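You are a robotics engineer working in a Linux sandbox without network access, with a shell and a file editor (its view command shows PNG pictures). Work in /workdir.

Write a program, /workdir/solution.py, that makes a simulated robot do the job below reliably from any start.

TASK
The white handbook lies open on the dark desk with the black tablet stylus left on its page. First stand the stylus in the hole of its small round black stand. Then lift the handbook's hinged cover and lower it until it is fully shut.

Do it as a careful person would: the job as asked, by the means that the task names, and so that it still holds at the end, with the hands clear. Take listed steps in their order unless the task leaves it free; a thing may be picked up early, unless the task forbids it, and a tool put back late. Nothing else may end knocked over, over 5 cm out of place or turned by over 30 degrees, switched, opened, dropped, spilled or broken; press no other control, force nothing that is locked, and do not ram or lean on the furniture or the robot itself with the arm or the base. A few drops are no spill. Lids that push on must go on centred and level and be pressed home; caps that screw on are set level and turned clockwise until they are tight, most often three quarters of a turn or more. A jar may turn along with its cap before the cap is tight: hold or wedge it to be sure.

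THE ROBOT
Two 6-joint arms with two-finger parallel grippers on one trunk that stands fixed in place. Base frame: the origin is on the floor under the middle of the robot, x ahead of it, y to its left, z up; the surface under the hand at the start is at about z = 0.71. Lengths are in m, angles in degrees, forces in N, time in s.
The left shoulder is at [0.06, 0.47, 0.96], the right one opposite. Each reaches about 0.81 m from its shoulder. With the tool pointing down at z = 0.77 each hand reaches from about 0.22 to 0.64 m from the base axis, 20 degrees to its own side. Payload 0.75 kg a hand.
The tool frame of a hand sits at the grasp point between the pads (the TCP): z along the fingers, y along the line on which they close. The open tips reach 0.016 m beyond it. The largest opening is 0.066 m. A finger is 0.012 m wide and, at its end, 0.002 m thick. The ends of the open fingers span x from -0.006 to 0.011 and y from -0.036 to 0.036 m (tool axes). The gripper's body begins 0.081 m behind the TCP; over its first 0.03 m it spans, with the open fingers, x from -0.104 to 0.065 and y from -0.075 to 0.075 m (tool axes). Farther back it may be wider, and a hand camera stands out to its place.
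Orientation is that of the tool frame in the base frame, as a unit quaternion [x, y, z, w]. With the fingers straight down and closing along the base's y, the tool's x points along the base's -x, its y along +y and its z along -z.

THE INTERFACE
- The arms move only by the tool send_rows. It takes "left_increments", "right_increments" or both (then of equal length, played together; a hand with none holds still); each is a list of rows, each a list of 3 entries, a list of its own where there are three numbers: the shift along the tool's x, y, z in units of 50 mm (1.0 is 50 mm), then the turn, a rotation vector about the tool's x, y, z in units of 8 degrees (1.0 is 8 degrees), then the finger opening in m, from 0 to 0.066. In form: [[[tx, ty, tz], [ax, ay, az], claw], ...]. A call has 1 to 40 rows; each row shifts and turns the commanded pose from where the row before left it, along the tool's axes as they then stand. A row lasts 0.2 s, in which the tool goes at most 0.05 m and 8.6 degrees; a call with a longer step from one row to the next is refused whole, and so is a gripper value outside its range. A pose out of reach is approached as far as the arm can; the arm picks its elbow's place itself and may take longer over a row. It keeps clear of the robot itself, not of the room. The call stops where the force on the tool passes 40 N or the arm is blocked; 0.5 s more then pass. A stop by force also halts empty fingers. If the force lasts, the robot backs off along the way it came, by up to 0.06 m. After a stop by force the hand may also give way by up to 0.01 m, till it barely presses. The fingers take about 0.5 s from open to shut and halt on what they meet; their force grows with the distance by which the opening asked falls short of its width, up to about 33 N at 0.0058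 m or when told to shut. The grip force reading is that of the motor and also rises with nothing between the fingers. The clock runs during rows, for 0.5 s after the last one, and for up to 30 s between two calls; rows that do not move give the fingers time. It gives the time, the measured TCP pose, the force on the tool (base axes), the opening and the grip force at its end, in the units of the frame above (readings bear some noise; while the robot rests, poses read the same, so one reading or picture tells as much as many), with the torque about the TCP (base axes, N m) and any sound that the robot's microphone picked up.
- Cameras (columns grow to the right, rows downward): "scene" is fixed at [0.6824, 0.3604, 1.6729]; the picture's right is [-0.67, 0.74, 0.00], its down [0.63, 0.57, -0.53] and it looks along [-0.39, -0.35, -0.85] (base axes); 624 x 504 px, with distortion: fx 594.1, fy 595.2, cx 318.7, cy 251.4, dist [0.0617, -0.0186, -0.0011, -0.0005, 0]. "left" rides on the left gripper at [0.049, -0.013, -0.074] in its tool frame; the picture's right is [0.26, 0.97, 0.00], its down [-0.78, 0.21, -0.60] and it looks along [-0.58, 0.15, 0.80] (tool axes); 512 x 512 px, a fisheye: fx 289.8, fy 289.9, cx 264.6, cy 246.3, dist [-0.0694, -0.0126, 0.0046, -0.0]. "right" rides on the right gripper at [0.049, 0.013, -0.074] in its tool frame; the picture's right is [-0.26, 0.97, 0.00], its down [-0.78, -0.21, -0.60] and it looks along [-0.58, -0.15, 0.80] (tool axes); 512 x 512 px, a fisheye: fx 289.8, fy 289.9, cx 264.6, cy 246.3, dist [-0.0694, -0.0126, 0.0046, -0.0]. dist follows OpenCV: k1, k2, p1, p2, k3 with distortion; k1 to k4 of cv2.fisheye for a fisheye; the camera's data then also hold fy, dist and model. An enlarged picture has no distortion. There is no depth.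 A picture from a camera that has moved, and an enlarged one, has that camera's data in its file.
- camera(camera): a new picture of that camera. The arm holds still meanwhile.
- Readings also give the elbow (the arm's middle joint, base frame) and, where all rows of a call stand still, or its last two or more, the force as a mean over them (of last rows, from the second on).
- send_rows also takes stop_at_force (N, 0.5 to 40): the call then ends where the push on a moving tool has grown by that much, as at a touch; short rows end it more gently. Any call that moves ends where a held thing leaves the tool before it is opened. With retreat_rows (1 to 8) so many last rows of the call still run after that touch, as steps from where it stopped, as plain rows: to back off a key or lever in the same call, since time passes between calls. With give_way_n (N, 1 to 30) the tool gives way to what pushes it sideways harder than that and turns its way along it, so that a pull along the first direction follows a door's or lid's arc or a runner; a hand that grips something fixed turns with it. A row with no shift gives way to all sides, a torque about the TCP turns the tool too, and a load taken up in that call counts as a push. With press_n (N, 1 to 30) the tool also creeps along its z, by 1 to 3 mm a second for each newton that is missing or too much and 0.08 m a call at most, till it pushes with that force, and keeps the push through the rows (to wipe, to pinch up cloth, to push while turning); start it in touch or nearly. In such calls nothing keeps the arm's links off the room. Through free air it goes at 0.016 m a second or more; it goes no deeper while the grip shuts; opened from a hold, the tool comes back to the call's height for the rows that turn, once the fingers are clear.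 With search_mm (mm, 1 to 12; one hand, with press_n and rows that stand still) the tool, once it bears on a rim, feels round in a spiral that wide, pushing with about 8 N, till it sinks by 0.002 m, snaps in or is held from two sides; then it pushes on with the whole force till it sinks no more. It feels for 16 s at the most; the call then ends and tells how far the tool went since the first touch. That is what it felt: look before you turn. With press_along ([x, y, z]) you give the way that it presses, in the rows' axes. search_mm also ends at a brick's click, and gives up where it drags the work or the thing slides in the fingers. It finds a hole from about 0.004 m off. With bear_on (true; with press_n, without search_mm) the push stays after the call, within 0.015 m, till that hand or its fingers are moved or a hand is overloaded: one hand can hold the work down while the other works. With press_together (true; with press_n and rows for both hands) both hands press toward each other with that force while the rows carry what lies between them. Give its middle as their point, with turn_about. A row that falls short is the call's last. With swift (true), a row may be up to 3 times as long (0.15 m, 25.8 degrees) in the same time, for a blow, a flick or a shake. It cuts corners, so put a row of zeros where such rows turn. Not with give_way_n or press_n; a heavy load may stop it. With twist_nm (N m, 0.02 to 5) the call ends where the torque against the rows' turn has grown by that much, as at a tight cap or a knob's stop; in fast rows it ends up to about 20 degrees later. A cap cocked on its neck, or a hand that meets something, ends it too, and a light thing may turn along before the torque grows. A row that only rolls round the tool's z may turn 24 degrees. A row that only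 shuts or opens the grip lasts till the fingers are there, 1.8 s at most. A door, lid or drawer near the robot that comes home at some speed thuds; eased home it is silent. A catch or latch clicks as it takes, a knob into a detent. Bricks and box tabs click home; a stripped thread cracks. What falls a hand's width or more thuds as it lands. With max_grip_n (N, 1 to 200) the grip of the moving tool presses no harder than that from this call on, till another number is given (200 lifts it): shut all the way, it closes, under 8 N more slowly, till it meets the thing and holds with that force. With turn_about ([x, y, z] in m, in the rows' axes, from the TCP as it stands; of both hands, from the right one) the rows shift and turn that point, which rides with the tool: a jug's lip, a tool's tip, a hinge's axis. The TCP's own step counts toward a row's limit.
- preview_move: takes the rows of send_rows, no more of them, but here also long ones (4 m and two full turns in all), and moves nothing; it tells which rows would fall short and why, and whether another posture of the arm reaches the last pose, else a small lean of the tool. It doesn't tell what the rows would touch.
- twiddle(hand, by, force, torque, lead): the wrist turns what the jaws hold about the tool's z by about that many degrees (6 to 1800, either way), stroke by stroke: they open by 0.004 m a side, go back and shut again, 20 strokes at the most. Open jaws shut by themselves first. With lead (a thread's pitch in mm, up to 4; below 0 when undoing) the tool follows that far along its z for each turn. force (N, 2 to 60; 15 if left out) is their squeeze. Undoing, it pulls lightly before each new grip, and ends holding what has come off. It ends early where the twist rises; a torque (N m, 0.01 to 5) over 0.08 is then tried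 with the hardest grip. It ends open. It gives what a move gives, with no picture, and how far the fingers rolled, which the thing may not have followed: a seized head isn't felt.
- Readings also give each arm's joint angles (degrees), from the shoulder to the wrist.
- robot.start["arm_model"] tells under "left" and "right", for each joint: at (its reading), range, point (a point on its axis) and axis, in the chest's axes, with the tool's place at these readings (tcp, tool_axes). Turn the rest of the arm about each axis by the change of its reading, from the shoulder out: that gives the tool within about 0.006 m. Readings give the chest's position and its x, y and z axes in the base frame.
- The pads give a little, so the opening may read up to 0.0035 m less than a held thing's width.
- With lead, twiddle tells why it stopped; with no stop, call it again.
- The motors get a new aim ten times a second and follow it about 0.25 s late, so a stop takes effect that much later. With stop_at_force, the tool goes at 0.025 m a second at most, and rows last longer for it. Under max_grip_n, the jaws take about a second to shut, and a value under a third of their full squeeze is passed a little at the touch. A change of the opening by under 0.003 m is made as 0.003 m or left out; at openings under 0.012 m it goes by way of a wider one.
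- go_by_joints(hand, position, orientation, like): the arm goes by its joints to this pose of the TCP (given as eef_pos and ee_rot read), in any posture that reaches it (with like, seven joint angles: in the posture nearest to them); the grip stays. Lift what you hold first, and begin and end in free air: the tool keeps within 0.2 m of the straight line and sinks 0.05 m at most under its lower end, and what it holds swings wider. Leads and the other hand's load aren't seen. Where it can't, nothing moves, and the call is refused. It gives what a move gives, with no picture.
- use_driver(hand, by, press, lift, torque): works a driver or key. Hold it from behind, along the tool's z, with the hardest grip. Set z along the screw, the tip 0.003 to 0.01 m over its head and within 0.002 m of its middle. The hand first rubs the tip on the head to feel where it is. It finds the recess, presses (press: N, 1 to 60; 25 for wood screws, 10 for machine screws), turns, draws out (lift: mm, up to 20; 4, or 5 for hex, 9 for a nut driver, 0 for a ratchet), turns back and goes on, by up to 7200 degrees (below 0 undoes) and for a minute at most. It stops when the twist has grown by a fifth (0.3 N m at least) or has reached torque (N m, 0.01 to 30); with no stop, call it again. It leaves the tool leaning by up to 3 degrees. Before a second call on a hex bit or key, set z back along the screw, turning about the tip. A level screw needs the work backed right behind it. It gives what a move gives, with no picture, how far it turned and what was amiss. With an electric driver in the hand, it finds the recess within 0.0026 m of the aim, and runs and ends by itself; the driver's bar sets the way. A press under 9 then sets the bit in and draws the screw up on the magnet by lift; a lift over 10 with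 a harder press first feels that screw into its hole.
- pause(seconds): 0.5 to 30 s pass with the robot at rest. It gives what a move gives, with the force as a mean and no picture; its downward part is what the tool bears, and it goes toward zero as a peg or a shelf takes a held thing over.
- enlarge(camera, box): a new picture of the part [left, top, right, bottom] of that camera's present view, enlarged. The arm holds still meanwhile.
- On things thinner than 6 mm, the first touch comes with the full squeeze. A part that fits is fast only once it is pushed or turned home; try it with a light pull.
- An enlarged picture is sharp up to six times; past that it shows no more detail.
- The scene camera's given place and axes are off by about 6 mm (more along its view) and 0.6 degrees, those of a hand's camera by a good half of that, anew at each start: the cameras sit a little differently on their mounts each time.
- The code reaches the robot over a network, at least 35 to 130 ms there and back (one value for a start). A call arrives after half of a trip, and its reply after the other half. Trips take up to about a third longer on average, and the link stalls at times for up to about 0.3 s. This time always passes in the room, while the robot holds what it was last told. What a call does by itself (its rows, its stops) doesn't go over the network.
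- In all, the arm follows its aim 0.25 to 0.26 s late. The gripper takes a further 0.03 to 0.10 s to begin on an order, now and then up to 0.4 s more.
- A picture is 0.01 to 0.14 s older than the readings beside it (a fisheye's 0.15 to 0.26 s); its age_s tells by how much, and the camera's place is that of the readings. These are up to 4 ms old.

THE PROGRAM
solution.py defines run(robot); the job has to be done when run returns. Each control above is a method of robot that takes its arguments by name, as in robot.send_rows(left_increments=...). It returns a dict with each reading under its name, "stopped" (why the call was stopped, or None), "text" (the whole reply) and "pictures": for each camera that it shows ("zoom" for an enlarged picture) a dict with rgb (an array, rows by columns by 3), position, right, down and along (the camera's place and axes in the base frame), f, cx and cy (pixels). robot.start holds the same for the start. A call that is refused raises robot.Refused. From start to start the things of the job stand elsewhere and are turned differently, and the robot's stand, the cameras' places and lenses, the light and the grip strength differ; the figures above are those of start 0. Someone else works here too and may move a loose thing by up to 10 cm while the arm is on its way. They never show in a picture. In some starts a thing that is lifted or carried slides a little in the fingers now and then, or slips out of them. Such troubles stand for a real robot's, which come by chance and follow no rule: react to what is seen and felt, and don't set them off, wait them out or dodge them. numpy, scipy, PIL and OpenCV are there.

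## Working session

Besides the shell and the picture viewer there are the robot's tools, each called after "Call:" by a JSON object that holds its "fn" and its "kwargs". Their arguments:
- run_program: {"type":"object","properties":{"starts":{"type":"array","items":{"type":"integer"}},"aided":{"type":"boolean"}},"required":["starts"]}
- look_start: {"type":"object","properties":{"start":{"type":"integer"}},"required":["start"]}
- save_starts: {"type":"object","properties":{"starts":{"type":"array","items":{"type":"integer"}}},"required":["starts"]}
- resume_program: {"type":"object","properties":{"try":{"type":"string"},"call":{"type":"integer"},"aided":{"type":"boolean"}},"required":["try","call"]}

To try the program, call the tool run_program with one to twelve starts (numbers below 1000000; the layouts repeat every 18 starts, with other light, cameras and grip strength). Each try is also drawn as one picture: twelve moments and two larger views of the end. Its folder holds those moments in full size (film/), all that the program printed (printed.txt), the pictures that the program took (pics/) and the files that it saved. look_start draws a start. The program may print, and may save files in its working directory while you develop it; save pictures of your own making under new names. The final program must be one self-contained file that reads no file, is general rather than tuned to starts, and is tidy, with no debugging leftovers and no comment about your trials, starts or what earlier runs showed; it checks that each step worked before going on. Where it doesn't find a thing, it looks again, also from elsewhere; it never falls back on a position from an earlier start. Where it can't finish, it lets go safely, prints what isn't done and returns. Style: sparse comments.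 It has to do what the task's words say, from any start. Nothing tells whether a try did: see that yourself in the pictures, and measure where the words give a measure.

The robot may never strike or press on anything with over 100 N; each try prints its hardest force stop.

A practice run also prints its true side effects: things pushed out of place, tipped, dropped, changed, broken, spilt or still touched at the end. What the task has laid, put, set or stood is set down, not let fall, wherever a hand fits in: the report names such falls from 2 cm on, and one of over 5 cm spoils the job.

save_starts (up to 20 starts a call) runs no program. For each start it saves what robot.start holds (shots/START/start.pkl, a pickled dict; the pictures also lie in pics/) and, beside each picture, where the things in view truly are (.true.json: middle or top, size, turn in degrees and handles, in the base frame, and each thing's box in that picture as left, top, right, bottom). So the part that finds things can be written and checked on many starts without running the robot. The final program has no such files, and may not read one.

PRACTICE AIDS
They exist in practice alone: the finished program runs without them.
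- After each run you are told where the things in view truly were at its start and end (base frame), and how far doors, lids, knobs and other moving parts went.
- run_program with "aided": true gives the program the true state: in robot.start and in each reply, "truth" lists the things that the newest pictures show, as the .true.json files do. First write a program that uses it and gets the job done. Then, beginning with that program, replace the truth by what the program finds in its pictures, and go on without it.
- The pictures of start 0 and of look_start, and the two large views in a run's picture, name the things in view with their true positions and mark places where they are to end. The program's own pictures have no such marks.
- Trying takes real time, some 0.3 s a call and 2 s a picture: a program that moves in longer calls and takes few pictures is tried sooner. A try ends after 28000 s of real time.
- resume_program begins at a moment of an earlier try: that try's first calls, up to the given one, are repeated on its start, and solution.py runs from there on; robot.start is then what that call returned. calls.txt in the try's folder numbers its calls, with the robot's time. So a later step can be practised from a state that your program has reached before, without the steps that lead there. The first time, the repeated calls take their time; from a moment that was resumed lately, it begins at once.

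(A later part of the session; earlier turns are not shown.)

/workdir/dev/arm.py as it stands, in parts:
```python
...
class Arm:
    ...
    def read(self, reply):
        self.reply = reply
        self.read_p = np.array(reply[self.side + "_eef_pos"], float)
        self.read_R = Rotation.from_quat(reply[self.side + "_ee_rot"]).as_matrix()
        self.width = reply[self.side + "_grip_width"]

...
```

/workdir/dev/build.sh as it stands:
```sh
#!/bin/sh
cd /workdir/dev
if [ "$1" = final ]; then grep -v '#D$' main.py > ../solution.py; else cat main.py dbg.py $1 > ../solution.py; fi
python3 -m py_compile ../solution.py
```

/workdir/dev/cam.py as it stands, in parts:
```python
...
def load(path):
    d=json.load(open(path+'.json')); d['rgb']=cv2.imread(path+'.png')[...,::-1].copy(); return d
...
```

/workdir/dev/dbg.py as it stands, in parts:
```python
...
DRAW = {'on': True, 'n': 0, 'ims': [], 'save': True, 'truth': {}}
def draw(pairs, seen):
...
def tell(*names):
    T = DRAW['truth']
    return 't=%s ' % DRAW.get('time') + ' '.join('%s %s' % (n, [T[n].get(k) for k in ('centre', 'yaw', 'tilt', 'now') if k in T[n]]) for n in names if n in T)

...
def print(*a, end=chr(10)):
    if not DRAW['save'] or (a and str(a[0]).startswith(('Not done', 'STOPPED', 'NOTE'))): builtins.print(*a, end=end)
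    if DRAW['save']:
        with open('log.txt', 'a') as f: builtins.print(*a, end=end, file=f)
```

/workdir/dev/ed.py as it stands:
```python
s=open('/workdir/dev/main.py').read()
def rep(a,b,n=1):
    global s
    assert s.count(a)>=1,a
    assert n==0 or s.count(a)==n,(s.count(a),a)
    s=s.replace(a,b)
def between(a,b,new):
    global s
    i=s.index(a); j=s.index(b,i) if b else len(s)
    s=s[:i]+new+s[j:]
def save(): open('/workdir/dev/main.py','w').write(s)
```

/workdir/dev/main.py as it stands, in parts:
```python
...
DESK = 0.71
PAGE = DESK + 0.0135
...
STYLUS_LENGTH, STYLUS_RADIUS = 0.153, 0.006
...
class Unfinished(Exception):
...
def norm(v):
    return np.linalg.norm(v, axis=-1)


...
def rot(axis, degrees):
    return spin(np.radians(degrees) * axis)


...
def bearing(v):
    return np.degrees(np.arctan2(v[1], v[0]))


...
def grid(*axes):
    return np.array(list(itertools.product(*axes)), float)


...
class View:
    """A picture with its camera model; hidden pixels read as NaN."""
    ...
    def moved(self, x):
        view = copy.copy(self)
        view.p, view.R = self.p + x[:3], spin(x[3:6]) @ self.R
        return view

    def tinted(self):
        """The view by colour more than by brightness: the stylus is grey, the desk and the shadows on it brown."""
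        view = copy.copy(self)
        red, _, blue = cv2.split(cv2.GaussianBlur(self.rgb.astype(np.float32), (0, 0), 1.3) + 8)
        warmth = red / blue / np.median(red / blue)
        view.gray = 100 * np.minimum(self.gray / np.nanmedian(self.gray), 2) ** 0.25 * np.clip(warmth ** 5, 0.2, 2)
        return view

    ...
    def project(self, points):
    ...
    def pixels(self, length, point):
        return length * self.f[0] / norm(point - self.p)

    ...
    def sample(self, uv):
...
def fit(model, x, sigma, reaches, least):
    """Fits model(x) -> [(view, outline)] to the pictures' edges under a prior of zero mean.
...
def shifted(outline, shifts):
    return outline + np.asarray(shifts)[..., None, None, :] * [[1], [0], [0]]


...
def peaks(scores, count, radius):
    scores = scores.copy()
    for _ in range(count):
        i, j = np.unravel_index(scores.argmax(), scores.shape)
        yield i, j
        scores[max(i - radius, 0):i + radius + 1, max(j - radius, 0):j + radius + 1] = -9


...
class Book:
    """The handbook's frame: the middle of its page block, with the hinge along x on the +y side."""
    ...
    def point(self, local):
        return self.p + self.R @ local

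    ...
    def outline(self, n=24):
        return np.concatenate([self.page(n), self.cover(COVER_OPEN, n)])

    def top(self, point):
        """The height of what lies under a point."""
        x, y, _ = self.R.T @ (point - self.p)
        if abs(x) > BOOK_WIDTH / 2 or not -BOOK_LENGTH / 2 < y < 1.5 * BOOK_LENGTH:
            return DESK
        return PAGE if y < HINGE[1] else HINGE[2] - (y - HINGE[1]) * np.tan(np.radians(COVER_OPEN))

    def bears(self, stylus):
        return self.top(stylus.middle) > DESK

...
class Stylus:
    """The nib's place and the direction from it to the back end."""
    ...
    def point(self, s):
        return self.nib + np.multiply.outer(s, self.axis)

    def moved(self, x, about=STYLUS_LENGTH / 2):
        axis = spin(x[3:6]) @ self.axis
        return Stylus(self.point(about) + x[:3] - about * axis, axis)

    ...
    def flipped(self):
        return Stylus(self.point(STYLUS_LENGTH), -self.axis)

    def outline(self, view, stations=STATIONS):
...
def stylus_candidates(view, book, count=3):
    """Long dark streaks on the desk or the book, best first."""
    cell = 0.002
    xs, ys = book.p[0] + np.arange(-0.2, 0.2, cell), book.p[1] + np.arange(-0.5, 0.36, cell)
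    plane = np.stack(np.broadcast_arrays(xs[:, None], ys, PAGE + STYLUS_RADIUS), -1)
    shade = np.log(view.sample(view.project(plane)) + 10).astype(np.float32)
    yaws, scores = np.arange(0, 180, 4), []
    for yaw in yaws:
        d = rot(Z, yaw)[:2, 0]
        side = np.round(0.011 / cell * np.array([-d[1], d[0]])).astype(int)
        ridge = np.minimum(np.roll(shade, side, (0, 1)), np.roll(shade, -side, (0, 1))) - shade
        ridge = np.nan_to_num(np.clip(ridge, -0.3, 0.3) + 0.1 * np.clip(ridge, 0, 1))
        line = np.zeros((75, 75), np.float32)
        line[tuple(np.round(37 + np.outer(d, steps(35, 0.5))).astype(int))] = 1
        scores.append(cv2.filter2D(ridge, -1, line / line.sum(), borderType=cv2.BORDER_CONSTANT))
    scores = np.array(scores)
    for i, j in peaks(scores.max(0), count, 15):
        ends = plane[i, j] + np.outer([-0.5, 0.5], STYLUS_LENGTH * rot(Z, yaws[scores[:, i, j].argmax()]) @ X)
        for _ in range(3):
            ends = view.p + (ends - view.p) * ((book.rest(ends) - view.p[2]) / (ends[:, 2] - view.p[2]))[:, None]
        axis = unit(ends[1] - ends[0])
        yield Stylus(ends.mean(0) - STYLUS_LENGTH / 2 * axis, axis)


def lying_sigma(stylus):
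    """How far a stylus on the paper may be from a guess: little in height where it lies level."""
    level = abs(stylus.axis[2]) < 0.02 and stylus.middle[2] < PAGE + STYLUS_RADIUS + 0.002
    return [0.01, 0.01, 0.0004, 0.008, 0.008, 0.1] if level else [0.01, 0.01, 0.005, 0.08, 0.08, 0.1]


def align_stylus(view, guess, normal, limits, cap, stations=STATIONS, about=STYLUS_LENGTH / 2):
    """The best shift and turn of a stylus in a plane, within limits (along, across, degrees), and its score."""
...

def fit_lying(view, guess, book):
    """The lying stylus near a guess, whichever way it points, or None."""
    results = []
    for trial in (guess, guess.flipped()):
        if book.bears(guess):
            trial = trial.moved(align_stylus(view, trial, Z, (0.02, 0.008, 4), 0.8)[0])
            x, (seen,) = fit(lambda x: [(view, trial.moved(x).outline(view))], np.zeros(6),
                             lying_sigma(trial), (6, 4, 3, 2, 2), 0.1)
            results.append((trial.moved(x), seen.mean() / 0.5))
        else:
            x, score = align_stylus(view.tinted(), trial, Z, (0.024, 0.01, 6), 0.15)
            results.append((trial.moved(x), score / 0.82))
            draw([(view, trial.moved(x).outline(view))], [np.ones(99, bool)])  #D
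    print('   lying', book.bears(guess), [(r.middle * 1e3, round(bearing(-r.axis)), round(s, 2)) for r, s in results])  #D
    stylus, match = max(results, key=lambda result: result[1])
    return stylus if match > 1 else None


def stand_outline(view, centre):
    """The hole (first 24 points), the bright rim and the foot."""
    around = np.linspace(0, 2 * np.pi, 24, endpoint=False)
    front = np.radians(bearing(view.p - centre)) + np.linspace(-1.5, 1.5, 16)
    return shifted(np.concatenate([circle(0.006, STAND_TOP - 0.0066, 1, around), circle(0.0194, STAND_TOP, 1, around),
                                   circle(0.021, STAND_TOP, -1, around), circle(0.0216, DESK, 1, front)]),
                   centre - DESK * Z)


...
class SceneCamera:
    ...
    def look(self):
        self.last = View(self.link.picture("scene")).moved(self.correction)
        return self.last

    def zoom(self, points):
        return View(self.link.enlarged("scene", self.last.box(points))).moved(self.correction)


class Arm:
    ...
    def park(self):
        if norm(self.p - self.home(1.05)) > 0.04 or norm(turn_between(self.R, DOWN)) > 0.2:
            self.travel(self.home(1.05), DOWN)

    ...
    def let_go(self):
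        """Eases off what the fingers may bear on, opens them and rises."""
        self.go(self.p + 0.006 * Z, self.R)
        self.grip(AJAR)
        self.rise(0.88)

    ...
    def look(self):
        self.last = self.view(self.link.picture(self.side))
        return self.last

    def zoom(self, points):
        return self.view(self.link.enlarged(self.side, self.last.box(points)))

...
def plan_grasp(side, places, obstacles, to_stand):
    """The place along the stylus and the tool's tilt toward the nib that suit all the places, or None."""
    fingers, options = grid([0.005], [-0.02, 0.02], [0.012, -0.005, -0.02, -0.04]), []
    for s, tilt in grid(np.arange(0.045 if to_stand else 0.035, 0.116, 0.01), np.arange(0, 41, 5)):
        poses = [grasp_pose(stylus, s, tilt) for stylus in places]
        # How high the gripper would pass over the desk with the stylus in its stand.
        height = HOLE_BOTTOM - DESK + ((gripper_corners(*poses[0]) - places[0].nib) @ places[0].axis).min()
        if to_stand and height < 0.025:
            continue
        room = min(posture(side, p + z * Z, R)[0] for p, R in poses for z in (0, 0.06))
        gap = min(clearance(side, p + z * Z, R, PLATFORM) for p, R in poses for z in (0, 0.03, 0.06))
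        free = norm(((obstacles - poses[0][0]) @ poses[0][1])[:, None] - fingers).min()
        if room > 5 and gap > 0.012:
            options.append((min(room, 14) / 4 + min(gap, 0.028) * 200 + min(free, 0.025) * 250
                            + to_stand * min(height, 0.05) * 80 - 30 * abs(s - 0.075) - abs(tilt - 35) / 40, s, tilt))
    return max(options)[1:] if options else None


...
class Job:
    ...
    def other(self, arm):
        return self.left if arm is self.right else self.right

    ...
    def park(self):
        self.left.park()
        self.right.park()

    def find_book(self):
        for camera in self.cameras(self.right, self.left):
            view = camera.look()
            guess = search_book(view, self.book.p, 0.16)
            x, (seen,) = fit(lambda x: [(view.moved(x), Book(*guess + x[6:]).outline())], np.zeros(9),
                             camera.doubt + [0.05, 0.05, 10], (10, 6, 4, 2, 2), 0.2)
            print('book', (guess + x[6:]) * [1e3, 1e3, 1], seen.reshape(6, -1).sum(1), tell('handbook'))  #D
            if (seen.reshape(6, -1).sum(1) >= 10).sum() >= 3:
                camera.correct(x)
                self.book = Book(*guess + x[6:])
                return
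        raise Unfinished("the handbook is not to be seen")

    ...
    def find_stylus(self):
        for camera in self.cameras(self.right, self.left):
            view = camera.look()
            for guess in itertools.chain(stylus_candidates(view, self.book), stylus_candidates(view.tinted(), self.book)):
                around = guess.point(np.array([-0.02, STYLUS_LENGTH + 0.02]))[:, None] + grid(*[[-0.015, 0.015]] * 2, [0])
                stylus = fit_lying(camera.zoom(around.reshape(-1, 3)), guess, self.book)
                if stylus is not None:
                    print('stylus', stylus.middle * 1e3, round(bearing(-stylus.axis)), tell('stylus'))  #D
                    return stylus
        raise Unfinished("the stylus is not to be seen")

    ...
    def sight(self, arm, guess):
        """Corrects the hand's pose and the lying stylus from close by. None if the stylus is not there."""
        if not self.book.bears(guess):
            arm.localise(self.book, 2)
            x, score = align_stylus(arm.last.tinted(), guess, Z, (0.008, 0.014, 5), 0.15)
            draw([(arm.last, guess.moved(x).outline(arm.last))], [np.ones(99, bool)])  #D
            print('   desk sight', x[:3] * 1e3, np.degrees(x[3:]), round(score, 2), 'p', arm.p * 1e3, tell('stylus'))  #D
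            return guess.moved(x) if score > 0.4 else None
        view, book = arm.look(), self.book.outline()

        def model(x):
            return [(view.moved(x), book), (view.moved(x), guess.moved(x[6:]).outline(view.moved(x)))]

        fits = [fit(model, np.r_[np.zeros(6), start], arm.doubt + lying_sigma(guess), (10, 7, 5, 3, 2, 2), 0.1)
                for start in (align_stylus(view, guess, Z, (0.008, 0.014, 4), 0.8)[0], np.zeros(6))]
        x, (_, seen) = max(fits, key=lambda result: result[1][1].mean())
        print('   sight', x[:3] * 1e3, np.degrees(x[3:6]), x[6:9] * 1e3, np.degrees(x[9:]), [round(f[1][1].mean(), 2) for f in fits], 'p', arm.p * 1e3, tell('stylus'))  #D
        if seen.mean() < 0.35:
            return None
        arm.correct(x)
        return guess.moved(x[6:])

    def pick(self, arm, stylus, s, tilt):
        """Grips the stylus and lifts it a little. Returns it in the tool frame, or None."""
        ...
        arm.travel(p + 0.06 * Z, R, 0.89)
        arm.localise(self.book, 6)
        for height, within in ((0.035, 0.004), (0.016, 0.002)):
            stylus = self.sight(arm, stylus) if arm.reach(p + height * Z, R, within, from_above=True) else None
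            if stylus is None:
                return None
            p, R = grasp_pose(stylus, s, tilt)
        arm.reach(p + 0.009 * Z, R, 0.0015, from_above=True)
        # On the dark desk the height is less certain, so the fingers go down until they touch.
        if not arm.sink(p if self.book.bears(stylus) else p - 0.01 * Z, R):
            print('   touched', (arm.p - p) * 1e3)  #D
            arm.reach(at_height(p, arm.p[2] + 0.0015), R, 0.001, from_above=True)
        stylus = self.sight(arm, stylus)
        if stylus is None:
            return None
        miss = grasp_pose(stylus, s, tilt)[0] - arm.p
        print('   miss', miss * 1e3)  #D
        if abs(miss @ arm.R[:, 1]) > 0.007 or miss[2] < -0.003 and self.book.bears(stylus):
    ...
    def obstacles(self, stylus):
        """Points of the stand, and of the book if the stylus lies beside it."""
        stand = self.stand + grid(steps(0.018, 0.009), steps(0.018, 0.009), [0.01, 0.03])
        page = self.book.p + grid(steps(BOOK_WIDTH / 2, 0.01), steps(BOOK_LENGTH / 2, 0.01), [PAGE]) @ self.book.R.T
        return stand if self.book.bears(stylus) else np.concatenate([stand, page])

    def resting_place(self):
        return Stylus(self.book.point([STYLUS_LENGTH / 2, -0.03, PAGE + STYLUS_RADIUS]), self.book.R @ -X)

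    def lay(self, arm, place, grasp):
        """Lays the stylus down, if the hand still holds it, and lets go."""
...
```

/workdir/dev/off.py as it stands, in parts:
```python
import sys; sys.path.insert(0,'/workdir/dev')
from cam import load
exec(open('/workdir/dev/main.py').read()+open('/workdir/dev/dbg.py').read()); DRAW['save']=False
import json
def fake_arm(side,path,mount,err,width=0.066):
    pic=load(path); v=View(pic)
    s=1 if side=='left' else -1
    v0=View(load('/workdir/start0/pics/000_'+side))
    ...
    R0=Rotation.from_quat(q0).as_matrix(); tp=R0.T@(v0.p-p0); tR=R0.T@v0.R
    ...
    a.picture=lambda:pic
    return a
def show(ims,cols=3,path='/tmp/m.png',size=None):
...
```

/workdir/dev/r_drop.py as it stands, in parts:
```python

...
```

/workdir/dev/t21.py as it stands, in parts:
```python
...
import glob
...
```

```bash
cd /workdir && python3 - <<'E'
exec(open('/workdir/dev/ed.py').read())
between('def fit_lying(','def stand_outline','''def fit_on_paper(view, guess):
    """The stylus near a guess, and how well it matches (over 1 if well enough)."""
    start = guess.moved(align_stylus(view, guess, Z, (0.02, 0.008, 4), 0.8)[0])
    x, (seen,) = fit(lambda x: [(view, start.moved(x).outline(view))], np.zeros(6),
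                     lying_sigma(start), (6, 4, 3, 2, 2), 0.1)
    print('   on paper', start.moved(x).middle * 1e3, round(bearing(-start.axis)), round(seen.mean(), 2))  #D
    return start.moved(x), seen.mean() / 0.5


def fit_on_desk(view, guess):
    """The same for the dark desk, where the streak must also end as a stylus does and a long rim does not."""
    view = view.tinted()
    x, score = align_stylus(view, guess, Z, (0.024, 0.01, 6), 0.15)
    stylus = guess.moved(x)
    beyond = shifted(stylus.outline(view, np.arange(0.04, 0.06, 0.002)), np.outer([-0.065, 0.118], stylus.axis))
    goes_on = view.score(beyond, view.pixels(0.0015, stylus.middle), 0.15).max()
    draw([(view, stylus.outline(view))], [np.ones(99, bool)])  #D
    print('   on desk', stylus.middle * 1e3, round(bearing(-stylus.axis)), round(score, 2), round(goes_on, 2))  #D
    return stylus, score / 0.85 if goes_on < 0.55 else 0


''')
between('''            view = camera.look()
            for guess in itertools.chain''','''        raise Unfinished("the stylus is not to be seen")''','''            view = camera.look()
            guesses = [*stylus_candidates(view, self.book), *stylus_candidates(view.tinted(), self.book)]
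            for guess in sorted(guesses, key=self.book.bears, reverse=True):
                around = guess.point(np.array([-0.03, STYLUS_LENGTH + 0.03]))[:, None] + grid(*[[-0.015, 0.015]] * 2, [0])
                view, match = camera.zoom(around.reshape(-1, 3)), fit_on_paper if self.book.bears(guess) else fit_on_desk
                stylus, quality = max(match(view, guess), match(view, guess.flipped()), key=lambda result: result[1])
                if quality > 1:
                    print('stylus', stylus.middle * 1e3, round(bearing(-stylus.axis)), tell('stylus'))  #D
                    return stylus
''')
rep('''    scores = np.array(scores)
    for i, j in peaks(scores.max(0), count, 15):''','''    scores = np.array(scores)[:, xs < book.p[0] + 0.14]
    for i, j in peaks(scores.max(0), count, 15):''')
rep("else p - 0.01 * Z, R)","else p - 0.003 * Z, R)")
rep("# On the dark desk the height is less certain, so the fingers go down until they touch.","# On the dark desk the height is less certain, so the fingers go a little lower.")
rep("abs(tilt - 35) / 40","abs(tilt - 20 - 15 * to_stand) / 40")
save()
E
cat > dev/t29.py <<'E'
exec(open('/workdir/dev/t21.py').read().split("if __name__")[0])
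import io,contextlib,re,pickle
DRAW['on']=False
# true styluses
o=[]
for n,p,b,a,c in pickle.load(open('/tmp/desk.pkl','rb')):
    f=io.StringIO()
    with contextlib.redirect_stdout(f): fit_on_desk(View(p),Stylus(a,c))
    o.append('/'.join(f.getvalue().split()[-2:]))
print('true',o)
# the rim
for d in ['023_start25']:
    d='/workdir/runs/'+d; fs=sorted(glob.glob(d+'/pics/*zoom.png'))
    g=Stylus(np.array([0.499,-0.183,0.716])-STYLUS_LENGTH/2*rot(Z,98)@X,rot(Z,98)@X); k=0
    for f in fs:
        v=View(load(f[:-4]))
        if norm(v.project(g.middle)-np.array(v.gray.shape[::-1])/2)<60 and k<3: k+=1; fit_on_desk(v,g); fit_on_desk(v,g.flipped())
# all false candidates in scene pictures, without the limit on x
E
python3 dev/t29.py
```

```text
true ['0.96/0.02', '0.86/-0.04', '0.93/-0.08', '0.99/0.04', '1.0/-0.04', '1.0/0.04', '1.0/0.11', '0.98/-0.15', '0.97/0.1', '0.99/0.03', '1.0/0.37', '0.8/0.47', '0.99/0.1', '0.93/0.15', '0.89/0.01', '1.0/0.06', '0.95/0.19', '0.94/0.06']
   on desk [ 489.4 -186.4  716. ] -83 0.86 0.2
   on desk [ 488.8 -182.4  716. ] 97 0.87 0.27
   on desk [ 502.8 -174.4  716. ] -84 0.88 0.09
   on desk [ 502.4 -178.5  716. ] 98 0.9 0.1
   on desk [ 491.4 -172.   716. ] -79 0.21 0.1
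   on desk [ 498.4 -179.   716. ] 96 0.16 0.07
```

```bash
cd /workdir && cat >> dev/t29.py <<'E'
DRAW['on']=True; DRAW['ims']=[]; ims=[]; k=0
for f in fs:
    v=View(load(f[:-4]))
    if norm(v.project(g.middle)-np.array(v.gray.shape[::-1])/2)<60 and k<2:
        k+=1; fit_on_desk(v,g.flipped()); ims+=[DRAW['ims'][-1],cv2.cvtColor(np.clip(v.tinted().gray*1.3,0,255).astype(np.uint8),cv2.COLOR_GRAY2BGR)]
show(ims,4,size=450)
E
python3 dev/t29.py >/dev/null
```

```text
(no output)
```

View /tmp/m.png

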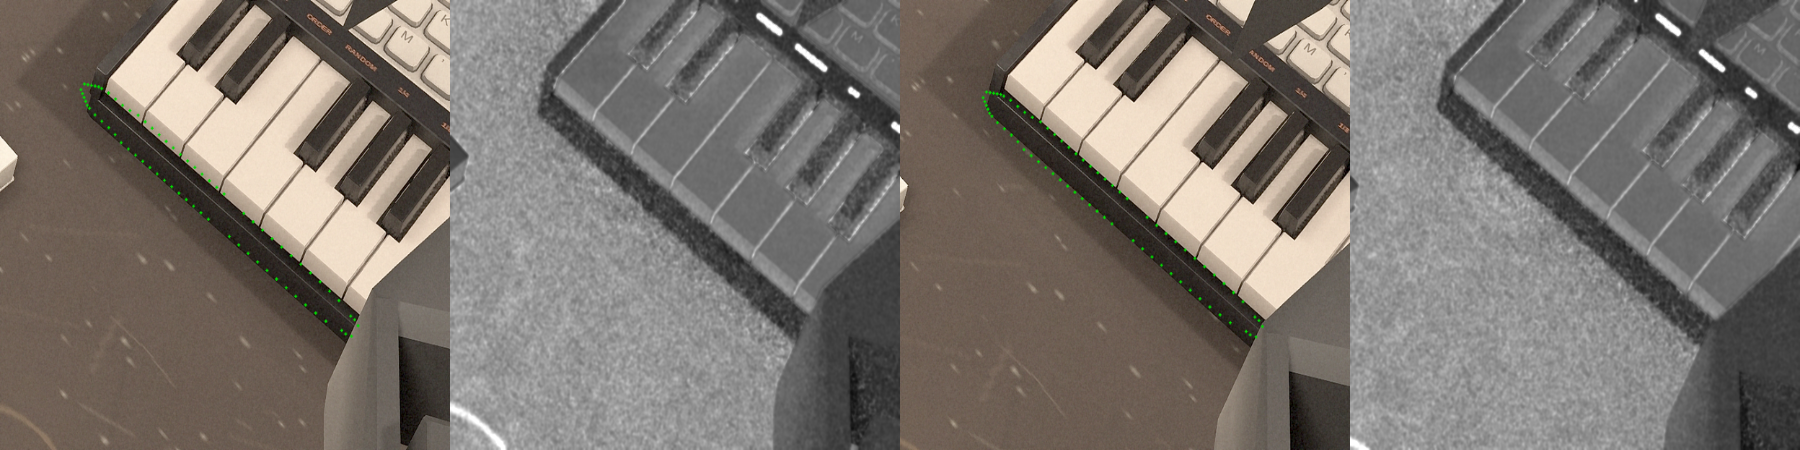

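```bash
cd /workdir && python3 - <<'E'
exec(open('/workdir/dev/ed.py').read())
between('def fit_on_desk(','def stand_outline','''def fit_on_desk(view, guess):
    """The same on the dark desk. A streak with something bright all along it is that thing's rim."""
    x, score = align_stylus(view.tinted(), guess, Z, (0.024, 0.01, 6), 0.15)
    outline = guess.moved(x).outline(view)
    beside = view.sample(view.project(outline[:, 0] + 0.004 * outline[:, 2])).reshape(2, -1)
    rim = (beside > 1.5 * np.nanmedian(view.gray)).mean(1).max() > 0.6
    draw([(view, outline)], [np.ones(99, bool)])  #D
    print('   on desk', guess.moved(x).middle * 1e3, round(bearing(-guess.axis)), round(score, 2), round((beside > 1.5 * np.nanmedian(view.gray)).mean(1).max(), 2))  #D
    return guess.moved(x), 0 if rim else score / 0.85


''')
rep("if score > 0.4 else None","if score > 0.56 else None")
save()
E
python3 dev/t29.py | head -5
cat > dev/t31.py <<'E'
exec(open('/workdir/dev/off.py').read())
import io,contextlib
# which lying poses can be dealt with
for bx,by in ((0.34,0),(0.39,0),(0.44,0.05)):
    j=Job.__new__(Job); j.book=Book(bx,by,0); j.stand=np.array([bx+0.05,by-0.3,DESK])
    print('book',bx,by)
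    for dx,dy in ((-0.08,-0.08),(0,-0.03),(0.06,0.05),(-0.05,0.08),(-0.05,-0.18),(0.05,-0.2)):
        row=''
        for yaw in range(-180,180,30):
            m=j.book.point([dx,dy,0]); m[2]=j.book.top(m)+0.006; ax=rot(Z,yaw)@-X; st=Stylus(m-STYLUS_LENGTH/2*ax,ax); ob=j.obstacles(st)
            c='.'
            if j.book.bears(st) and plan_grasp('right',[st],ob,True): c='D'
            else:
                pl=j.resting_place()
                for side in ('right','left'):
                    if plan_grasp(side,[st,pl],ob,False) or plan_grasp(side,[st.flipped(),pl.flipped()],ob,False): c=side[0]; break
            row+=c
        print('  ',dx,dy,row)
E
time python3 dev/t31.py
```

```text
true ['0.96/0.0', '0.86/0.03', '0.93/0.0', '0.99/0.0', '1.0/0.0', '1.0/0.0', '1.0/0.0', '0.98/0.0', '0.97/0.0', '0.99/0.0', '1.0/0.0', '0.8/0.0', '0.99/0.0', '0.93/0.03', '0.89/0.03', '1.0/0.0', '0.95/0.0', '0.94/0.0']
   on desk [ 489.4 -186.4  716. ] -82 0.86 0.78
   on desk [ 488.8 -182.4  716. ] 98 0.87 0.78
   on desk [ 502.8 -174.4  716. ] -82 0.88 0.78
   on desk [ 502.4 -178.5  716. ] 98 0.9 0.78
book 0.34 0
   -0.08 -0.08 DDr.rrrrr.DD
   0 -0.03 DrrDDDDDDDDD
   0.06 0.05 rrrrllDDDDDl
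   -0.05 0.08 rrrrrlDDDDDl
   -0.05 -0.18 rrrrrrrrrrrr
   0.05 -0.2 rrrrrrrrrrrr
book 0.39 0
   -0.08 -0.08 DDrDDDDDDDDD
   0 -0.03 rrrrDDDDDDDD
   0.06 0.05 .llllllDDD..
   -0.05 0.08 lrrrllDDDDDl
   -0.05 -0.18 rrrrrrrrrrrr
   0.05 -0.2 rrrrrrrrrrrr
book 0.44 0.05
   -0.08 -0.08 D.llDDDDDDDD
   0 -0.03 ..llllDDDD..
   0.06 0.05 .lllllllDl..
   -0.05 0.08 lllllllDDDll
   -0.05 -0.18 rrrrrrrrrrrr
   0.05 -0.2 ....rrrrrrrr
real	1m6.936s
user	1m5.905s
sys	0m0.086s
```

```bash
cd /workdir && python3 - <<'E'
exec(open('/workdir/dev/ed.py').read())
between('    def resting_place(self):','    def lay(self','''    def resting_place(self, yaw=0):
        axis = self.book.R @ rot(Z, yaw) @ -X
        return Stylus(self.book.point([0, -0.03, PAGE + STYLUS_RADIUS]) - STYLUS_LENGTH / 2 * axis, axis)

''')
between('''        place = self.resting_place()
        for arm in''','''        raise Unfinished("the stylus is out of reach")''','''        arms = (self.left, self.right) if stylus.middle[1] > 0 else (self.right, self.left)
        for place, arm in itertools.product(map(self.resting_place, (0, 70, -70)), arms):
            for lying, laid in ((stylus, place), (stylus.flipped(), place.flipped())):
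                grasp = plan_grasp(arm.side, [lying, laid], self.obstacles(stylus), False)
                if grasp is None:
                    continue
                self.other(arm).park()
                if self.pick(arm, lying, *grasp):
                    self.lay(arm, laid, grasp)
                else:
                    arm.let_go()
                return
''')
save()
E
sh dev/build.sh r_drop.py
```

```text
(no output)
```

Call:
{"fn": "run_program", "kwargs": {"starts": [25,19,20,27], "aided": true}}

```text
start 25: the program ran to its end; ended at 219 s after 172 calls; force stops 0; side effects: none; picture: runs/024_start25/film.png
truly, at the start (base frame, m): stylus middle [0.294, -0.037, 0.73], turned -90.0 degrees; pen stand middle [0.241, -0.258, 0.723], turned 82.0 degrees; handbook cover middle [0.34, 0.219, 0.744], turned to 170.0 degrees (shut 0.0, open 170.0); handbook middle [0.34, 0.0, 0.717], turned -90.0 degrees; felt cleaning block middle [0.51, 0.2, 0.726], turned -78.0 degrees; test button middle [0.532, 0.335, 0.746], slid to -0.0 (shut 0.0, open 0.002); cord tester middle [0.55, 0.335, 0.726], turned -90.0 degrees
truly, at the end (base frame, m): stylus middle [0.242, -0.256, 0.79], turned -90.0 degrees; pen stand middle [0.24, -0.258, 0.723], turned 83.0 degrees; handbook cover middle [0.34, 0.219, 0.744], turned to 170.0 degrees (shut 0.0, open 170.0); felt cleaning block middle [0.51, 0.2, 0.726], turned -78.0 degrees; test button middle [0.532, 0.335, 0.746], slid to -0.0 (shut 0.0, open 0.002); low a piano key middle [0.537, -0.23, 0.734], turned to -0.0 degrees (shut 0.0, open 4.0); low g piano key middle [0.534, -0.208, 0.734], turned to -0.0 degrees (shut 0.0, open 4.0); low b piano key middle [0.545, -0.251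, 0.734], turned to -0.0 degrees (shut 0.0, open 4.0); low f piano key middle [0.535, -0.185, 0.734], turned to -0.0 degrees (shut 0.0, open 4.0); high c piano key middle [0.548, -0.27, 0.734], turned to -0.0 degrees (shut 0.0, open 4.0); high d piano key middle [0.546, -0.293, 0.734], turned to -0.0 degrees (shut 0.0, open 4.0); low e piano key middle [0.533, -0.167, 0.734], turned to -0.0 degrees (shut 0.0, open 4.0); low d piano key middle [0.525, -0.145, 0.734], turned to -0.0 degrees (shut 0.0, open 4.0); low g sharp piano key middle [0.56, -0.215, 0.739], turned to -0.0 degrees (shut 0.0, open 4.0); low a sharp piano key middle [0.564, -0.236, 0.739], turned to -0.0 degrees (shut 0.0, open 4.0); low f sharp piano key middle [0.557, -0.194, 0.739], turned to -0.0 degrees (shut 0.0, open 4.0)
truly, parts that move: handbook cover turns from 0 (shut) to 170 (open) degrees: 170 at the start, 170 to 170 on the way, 170 at the end; test button slides from 0 (shut) to 2 (open) mm: -0 at the start, -0 to -0 on the way, -0 at the end; ctrl key slides from 0 (shut) to 2 (open) mm: -0 at the start, -0 to -0 on the way, -0 at the end; low c piano key turns from 0 (shut) to 4 (open) degrees: -0 at the start, -0 to -0 on the way, -0 at the end; fn key slides from 0 (shut) to 2 (open) mm: -0 at the start, -0 to -0 on the way, -0 at the end; shift key slides from 0 (shut) to 2 (open) mm: -0 at the start, -0 to -0 on the way, -0 at the end; caps key slides from 0 (shut) to 2 (open) mm: -0 at the start, -0 to -0 on the way, -0 at the end; low d piano key turns from 0 (shut) to 4 (open) degrees: -0 at the start, -0 to -0 on the way, -0 at the end
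STOPPED 45.0 stopped in row 6 (right hand): the held thing left the tool; the commanded pose is now the measured one
NOTE 45.0 heard thud
STOPPED drop test 0.3 t=49.7 stylus [[0.306, -0.044, 0.73], -89.0, 91]
STOPPED 110.8 stopped in row 7 (right hand): the held thing left the tool; the commanded pose is now the measured one

start 19: the program ran to its end; ended at 485 s after 368 calls; force stops 0; side effects: stylus on the floor; stylus was dropped, not set down; picture: runs/024_start19/film.png
truly, at the start (base frame, m): stylus middle [0.394, 0.013, 0.73], turned -90.0 degrees; pen stand middle [0.307, -0.194, 0.723], turned -151.0 degrees; handbook cover middle [0.44, 0.269, 0.744], turned to 170.0 degrees (shut 0.0, open 170.0); handbook middle [0.44, 0.05, 0.717], turned -90.0 degrees
truly, at the end (base frame, m): pen stand middle [0.307, -0.194, 0.723], turned -151.0 degrees; handbook cover middle [0.437, 0.267, 0.744], turned to 170.0 degrees (shut 0.0, open 170.0); handbook middle [0.438, 0.047, 0.717], turned -90.0 degrees; felt cleaning block middle [0.61, 0.25, 0.726], turned -78.0 degrees
truly, parts that move: handbook cover turns from 0 (shut) to 170 (open) degrees: 170 at the start, 170 to 170 on the way, 170 at the end; test button slides from 0 (shut) to 2 (open) mm: -0 at the start, -0 to -0 on the way, -0 at the end; ctrl key slides from 0 (shut) to 2 (open) mm: -0 at the start, -0 to -0 on the way, -0 at the end; low c piano key turns from 0 (shut) to 4 (open) degrees: -0 at the start, -0 to -0 on the way, -0 at the end; shift key slides from 0 (shut) to 2 (open) mm: -0 at the start, -0 to -0 on the way, -0 at the end; caps key slides from 0 (shut) to 2 (open) mm: -0 at the start, -0 to -0 on the way, -0 at the end; low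 d piano key turns from 0 (shut) to 4 (open) degrees: -0 at the start, -0 to -0 on the way, -0 at the end; low c sharp piano key turns from 0 (shut) to 4 (open) degrees: -0 at the start, -0 to -0 on the way, -0 at the end
NOTE 77.8 heard thud, thud, thud
STOPPED drop test 0.65 t=79.4 stylus [[0.301, -0.081, 0.009], 132.0, 91]
Not done: the stylus is not in its stand and the handbook is not shut (the stylus could not be stood).

start 20: the program ran to its end; ended at 244 s after 202 calls; force stops 0; side effects: none; picture: runs/024_start20/film.png
truly, at the start (base frame, m): stylus middle [0.344, -0.038, 0.73], turned -90.0 degrees; pen stand middle [0.49, -0.245, 0.723], turned -159.0 degrees; handbook cover middle [0.39, 0.219, 0.744], turned to 170.0 degrees (shut 0.0, open 170.0); handbook middle [0.39, 0.0, 0.717], turned -90.0 degrees; low d piano key middle [0.575, -0.145, 0.734], turned to -0.0 degrees (shut 0.0, open 4.0); low c piano key middle [0.576, -0.122, 0.734], turned to -0.0 degrees (shut 0.0, open 4.0); low e piano key middle [0.583, -0.167, 0.734], turned to -0.0 degrees (shut 0.0, open 4.0); felt cleaning block middle [0.56, 0.2, 0.726], turned -78.0 degrees; low f piano key middle [0.585, -0.185, 0.734], turned to -0.0 degrees (shut 0.0, open 4.0); low c sharp piano key middle [0.598, -0.131, 0.739], turned to -0.0 degrees (shut 0.0, open 4.0); low d sharp piano key middle [0.601, -0.152, 0.739], turned to -0.0 degrees (shut 0.0, open 4.0); low g piano key middle [0.584, -0.208, 0.734], turned to -0.0 degrees (shut 0.0, open 4.0); low a piano key middle [0.587, -0.23, 0.734], turned to -0.0 degrees (shut 0.0, open 4.0); low f sharp piano key middle [0.607, -0.194, 0.739], turned to -0.0 degrees (shut 0.0, open 4.0); low g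 sharp piano key middle [0.61, -0.215, 0.739], turned to -0.0 degrees (shut 0.0, open 4.0); low b piano key middle [0.595, -0.252, 0.734], turned to -0.0 degrees (shut 0.0, open 4.0)
truly, at the end (base frame, m): stylus middle [0.495, -0.248, 0.79], turned 143.0 degrees; pen stand middle [0.49, -0.245, 0.723], turned -158.0 degrees; handbook cover middle [0.39, 0.216, 0.744], turned to 170.0 degrees (shut 0.0, open 170.0); felt cleaning block middle [0.56, 0.2, 0.726], turned -78.0 degrees; test button middle [0.582, 0.335, 0.746], slid to -0.0 (shut 0.0, open 0.002); handbook middle [0.39, -0.003, 0.717], turned -90.0 degrees; low a piano key middle [0.587, -0.23, 0.734], turned to -0.0 degrees (shut 0.0, open 4.0); low g piano key middle [0.584, -0.208, 0.734], turned to -0.0 degrees (shut 0.0, open 4.0); low b piano key middle [0.595, -0.252, 0.734], turned to -0.0 degrees (shut 0.0, open 4.0); cord tester middle [0.6, 0.335, 0.726], turned -90.0 degrees; low f piano key middle [0.585, -0.185, 0.734], turned to -0.0 degrees (shut 0.0, open 4.0); high c piano key middle [0.598, -0.27, 0.734], turned to -0.0 degrees (shut 0.0, open 4.0); high d piano key middle [0.596, -0.293, 0.734], turned to -0.0 degrees (shut 0.0, open 4.0); low e piano key middle [0.583, -0.167, 0.734], turned to -0.0 degrees (shut 0.0, open 4.0); low d piano key middle [0.575, -0.145, 0.734], turned to -0.0 degrees (shut 0.0, open 4.0); high e piano key middle [0.604, -0.315, 0.734], turned to -0.0 degrees (shut 0.0, open 4.0)
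truly, parts that move: handbook cover turns from 0 (shut) to 170 (open) degrees: 170 at the start, 170 to 170 on the way, 170 at the end; low d piano key turns from 0 (shut) to 4 (open) degrees: -0 at the start, -0 to -0 on the way, -0 at the end; low c piano key turns from 0 (shut) to 4 (open) degrees: -0 at the start, -0 to -0 on the way, -0 at the end; low e piano key turns from 0 (shut) to 4 (open) degrees: -0 at the start, -0 to -0 on the way, -0 at the end; low f piano key turns from 0 (shut) to 4 (open) degrees: -0 at the start, -0 to -0 on the way, -0 at the end; low c sharp piano key turns from 0 (shut) to 4 (open) degrees: -0 at the start, -0 to -0 on the way, -0 at the end; low d sharp piano key turns from 0 (shut) to 4 (open) degrees: -0 at the start, -0 to -0 on the way, -0 at the end; low g piano key turns from 0 (shut) to 4 (open) degrees: -0 at the start, -0 to -0 on the way, -0 at the end
NOTE 52.0 heard thud, thud
STOPPED drop test 0.75 t=53.6 stylus [[0.369, -0.144, 0.723], -130.0, 84]

start 27: the program ran to its end; ended at 239 s after 206 calls; force stops 0; side effects: none; picture: runs/024_start27/film.png
truly, at the start (base frame, m): stylus middle [0.294, -0.038, 0.73], turned -90.0 degrees; pen stand middle [0.243, -0.171, 0.723], turned -89.0 degrees; handbook cover middle [0.34, 0.219, 0.744], turned to 170.0 degrees (shut 0.0, open 170.0); handbook middle [0.34, 0.0, 0.717], turned -90.0 degrees; low d piano key middle [0.525, -0.145, 0.734], turned to -0.0 degrees (shut 0.0, open 4.0); low c piano key middle [0.526, -0.122, 0.734], turned to -0.0 degrees (shut 0.0, open 4.0); low e piano key middle [0.533, -0.167, 0.734], turned to -0.0 degrees (shut 0.0, open 4.0); low c sharp piano key middle [0.548, -0.131, 0.739], turned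 to -0.0 degrees (shut 0.0, open 4.0); low f piano key middle [0.535, -0.185, 0.734], turned to -0.0 degrees (shut 0.0, open 4.0); low d sharp piano key middle [0.551, -0.152, 0.739], turned to -0.0 degrees (shut 0.0, open 4.0); low g piano key middle [0.534, -0.208, 0.734], turned to -0.0 degrees (shut 0.0, open 4.0); low f sharp piano key middle [0.557, -0.194, 0.739], turned to -0.0 degrees (shut 0.0, open 4.0); low a piano key middle [0.537, -0.23, 0.734], turned to -0.0 degrees (shut 0.0, open 4.0); low g sharp piano key middle [0.56, -0.215, 0.739], turned to -0.0 degrees (shut 0.0, open 4.0); felt cleaning block middle [0.51, 0.2, 0.726], turned -78.0 degrees; low b piano key middle [0.545, -0.252, 0.734], turned to -0.0 degrees (shut 0.0, open 4.0)
truly, at the end (base frame, m): stylus middle [0.242, -0.24, 0.79], turned 75.0 degrees; pen stand middle [0.238, -0.243, 0.723], turned -88.0 degrees; handbook cover middle [0.341, 0.218, 0.744], turned to 170.0 degrees (shut 0.0, open 170.0); felt cleaning block middle [0.51, 0.2, 0.726], turned -78.0 degrees; low a piano key middle [0.537, -0.23, 0.734], turned to -0.0 degrees (shut 0.0, open 4.0); high d piano key middle [0.546, -0.293, 0.734], turned to -0.0 degrees (shut 0.0, open 4.0); low b piano key middle [0.545, -0.252, 0.734], turned to -0.0 degrees (shut 0.0, open 4.0); high c piano key middle [0.548, -0.27, 0.734], turned to -0.0 degrees (shut 0.0, open 4.0); test button middle [0.532, 0.335, 0.746], slid to -0.0 (shut 0.0, open 0.002); low g piano key middle [0.534, -0.208, 0.734], turned to -0.0 degrees (shut 0.0, open 4.0); high e piano key middle [0.554, -0.315, 0.734], turned to -0.0 degrees (shut 0.0, open 4.0); high f piano key middle [0.557, -0.333, 0.734], turned to -0.0 degrees (shut 0.0, open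 4.0); low f piano key middle [0.535, -0.185, 0.734], turned to -0.0 degrees (shut 0.0, open 4.0); low a sharp piano key middle [0.563, -0.237, 0.739], turned to -0.0 degrees (shut 0.0, open 4.0); high c sharp piano key middle [0.57, -0.279, 0.739], turned to -0.0 degrees (shut 0.0, open 4.0); high g piano key middle [0.555, -0.357, 0.734], turned to -0.0 degrees (shut 0.0, open 4.0)
truly, parts that move: handbook cover turns from 0 (shut) to 170 (open) degrees: 170 at the start, 170 to 170 on the way, 170 at the end; low d piano key turns from 0 (shut) to 4 (open) degrees: -0 at the start, -0 to -0 on the way, -0 at the end; low c piano key turns from 0 (shut) to 4 (open) degrees: -0 at the start, -0 to -0 on the way, -0 at the end; low e piano key turns from 0 (shut) to 4 (open) degrees: -0 at the start, -0 to -0 on the way, -0 at the end; low c sharp piano key turns from 0 (shut) to 4 (open) degrees: -0 at the start, -0 to -0 on the way, -0 at the end; low f piano key turns from 0 (shut) to 4 (open) degrees: -0 at the start, -0 to -0 on the way, -0 at the end; low d sharp piano key turns from 0 (shut) to 4 (open) degrees: -0 at the start, -0 to -0 on the way, -0 at the end; low g piano key turns from 0 (shut) to 4 (open) degrees: -0 at the start, -0 to -0 on the way, -0 at the end
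STOPPED drop test 0.45 t=49.2 stylus [[0.245, -0.122, 0.715], 60.0, 91]
```

```bash
cd /workdir && echo 27; grep -a "^stand\|^stylus\|^aim\|^sunk\|gripped\|still" runs/024_start27/log.txt | sed 's/\[[0-9]*\]//g; s/array//g' | cut -c1-190; echo 19; grep -a "on desk\|on paper\|^stylus\|sight\|gripped\|^grasp\|drop\|^aim" runs/024_start19/log.txt | sed 's/\[[0-9]*\]//g; s/array//g' | cut -c1-150 | awk '!/on desk|on paper/ || $(NF-1)>0.8 || /paper/ && $NF>0.5' | head -40
```

```text
27
stand [ 236.6 -152.   710. ] t=19.2 pen stand [[0.243, -0.171, 0.723], -89.0, 0]
stylus [289.8 -18.8 729.5] 0 t=19.2 stylus [[0.294, -0.038, 0.73], -90.0, 91]
   gripped 0.0096 t=42.3 stylus [[0.294, -0.043, 0.762], -88.0, 90]
stand [ 236.5 -152.1  710. ] t=78.1 pen stand [[0.243, -0.171, 0.723], -89.0, 0]
stylus [ 239.1 -102.6  716. ] -30 t=86.4 stylus [[0.245, -0.122, 0.715], 60.0, 91]
   gripped 0.0096 t=106.8 stylus [[0.244, -0.125, 0.751], 60.0, 91]
stand [ 233.4 -223.6  710. ] t=133.2 pen stand [[0.24, -0.243, 0.723], -88.0, 0]
stylus [330.3  -7.7 729.5] 1 t=133.2 stylus [[0.334, -0.026, 0.73], 91.0, 91]
   gripped 0.0099 t=159.3 stylus [[0.334, -0.031, 0.76], 90.0, 92]
aim [ -5.1 -36.5  56. ] [ 0.8 -0.1] middle [ -4.  -36.6 132.5] t=180.0 stylus [[0.238, -0.27, 0.845], 75.0, 8] pen stand [[0.24, -0.243, 0.723], -88.0, 0]
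aim [ 0.9 -1.5 53.9] [-1.1  3.5] middle [ -0.5   3.2 130.2] t=182.7 stylus [[0.242, -0.235, 0.844], 74.0, 8] pen stand [[0.24, -0.243, 0.723], -88.0, 0]
aim [-1.  -0.9 57. ] [1.5 2. ] middle [  1.    1.8 133.4] t=186.3 stylus [[0.242, -0.239, 0.847], 74.0, 5] pen stand [[0.24, -0.243, 0.723], -88.0, 0]
sunk [ 1.1  1.4 -2.9] 0.0099 t=207.9 stylus [[0.241, -0.241, 0.79], 74.0, 2] pen stand [[0.24, -0.242, 0.723], -88.0, 0]
   still there 1.96
19
   on paper [394.3  18.4 729.5] 180 0.35
   on paper [400.4  19.1 729.5] 0 0.78
stylus [400.4  19.1 729.5] 0 t=21.0 stylus [[0.394, 0.013, 0.73], -90.0, 91]
grasp (0.07500000000000001, 35.0)
   sight [0.6 0.6 1.7] [ 0.5  0.6 -0.3] [ 1.1  0.5 -0.1] [ 0.   0.1 -0.7] [0.74, 0.8] p [400.   17.2 775.9] t=30.0 stylus [[0.394, 0.013, 0.73], -90.0
   sight [-1.1  0.9 -0.1] [-0.3  0.   0.2] [ 2.   0.6 -0.1] [-0.  -0.1  0.1] [0.68, 0.7] p [401.2  19.7 760. ] t=34.3 stylus [[0.394, 0.013, 0.73], -9
   sight [0.7 1.8 0.1] [ 0.3  0.1 -0. ] [-0.  -1.  -0.1] [-0.  -0.1  0.5] [0.66, 0.59] p [404.   20.6 745.8] t=66.9 stylus [[0.392, 0.009, 0.73], -90.
   gripped 0.0099 t=70.7 stylus [[0.388, 0.005, 0.752], -89.0, 90]
STOPPED drop test 0.65 t=79.4 stylus [[0.301, -0.081, 0.009], 132.0, 91]
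   on desk [ 293.6 -464.7  716. ] -92 0.89 0.0
   on desk [ 294.6 -464.7  716. ] 88 0.86 0.05
stylus [ 293.6 -464.7  716. ] -90 t=117.6 
grasp None
   desk sight [0. 4. 0.] [-0. -0. -3.] 0.49 p [ 295.3 -463.   764.4] t=132.6 
   on desk [ 293.1 -463.3  716. ] -92 0.9 0.05
   on desk [ 292.6 -477.3  716. ] 88 0.93 0.03
stylus [ 292.6 -477.3  716. ] 91 t=152.8 
grasp None
   desk sight [3.  0.1 0. ] [-0. -0. -5.] 0.4 p [ 290.6 -476.4  763.5] t=167.6 stylus [[0.301, -0.081, 0.009], 132.0, 91]
   on paper [436.   60.  729.5] 90 0.2
   on desk [271.  -14.5 716. ] -88 0.87 0.0
   on desk [270.2 -20.6 716. ] 92 0.84 0.0
stylus [271.  -14.5 716. ] -91 t=198.6 
grasp None
   desk sight [-3.1 -7.9 -0. ] [-0. -0. -1.] 0.44 p [273.3  11.3 765.4] t=216.3 
   on desk [ 290.2 -439.9  716. ] -88 0.81 0.03
   on desk [ 291.2 -463.2  716. ] -92 0.94 0.0
   on desk [ 290.3 -459.1  716. ] 88 0.94 0.0
stylus [ 290.3 -459.1  716. ] 90 t=236.9 
grasp None
   desk sight [4. 4. 0.] [-0. -0. -4.] 0.3 p [ 287.7 -457.2  765.7] t=250.6 stylus [[0.301, -0.081, 0.009], 132.0, 91]
   on desk [ 503.1 -458.6  716. ] -76 0.88 0.0
   on desk [ 503.6 -464.6  716. ] 104 0.91 0.0
stylus [ 503.6 -464.6  716. ] 104 t=281.5 
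grasp None
   desk sight [-4.4  1.   0. ] [0. 0. 0.] 0.11 p [ 506.3 -464.6  766. ] t=300.9 stylus [[0.301, -0.081, 0.009], 132.0, 91]
   on desk [ 289.7 -472.8  716. ] -92 0.88 0.0
   on desk [ 289.8 -468.8  716. ] 88 0.88 0.0
stylus [ 289.7 -472.8  716. ] -91 t=322.0 
grasp None
```

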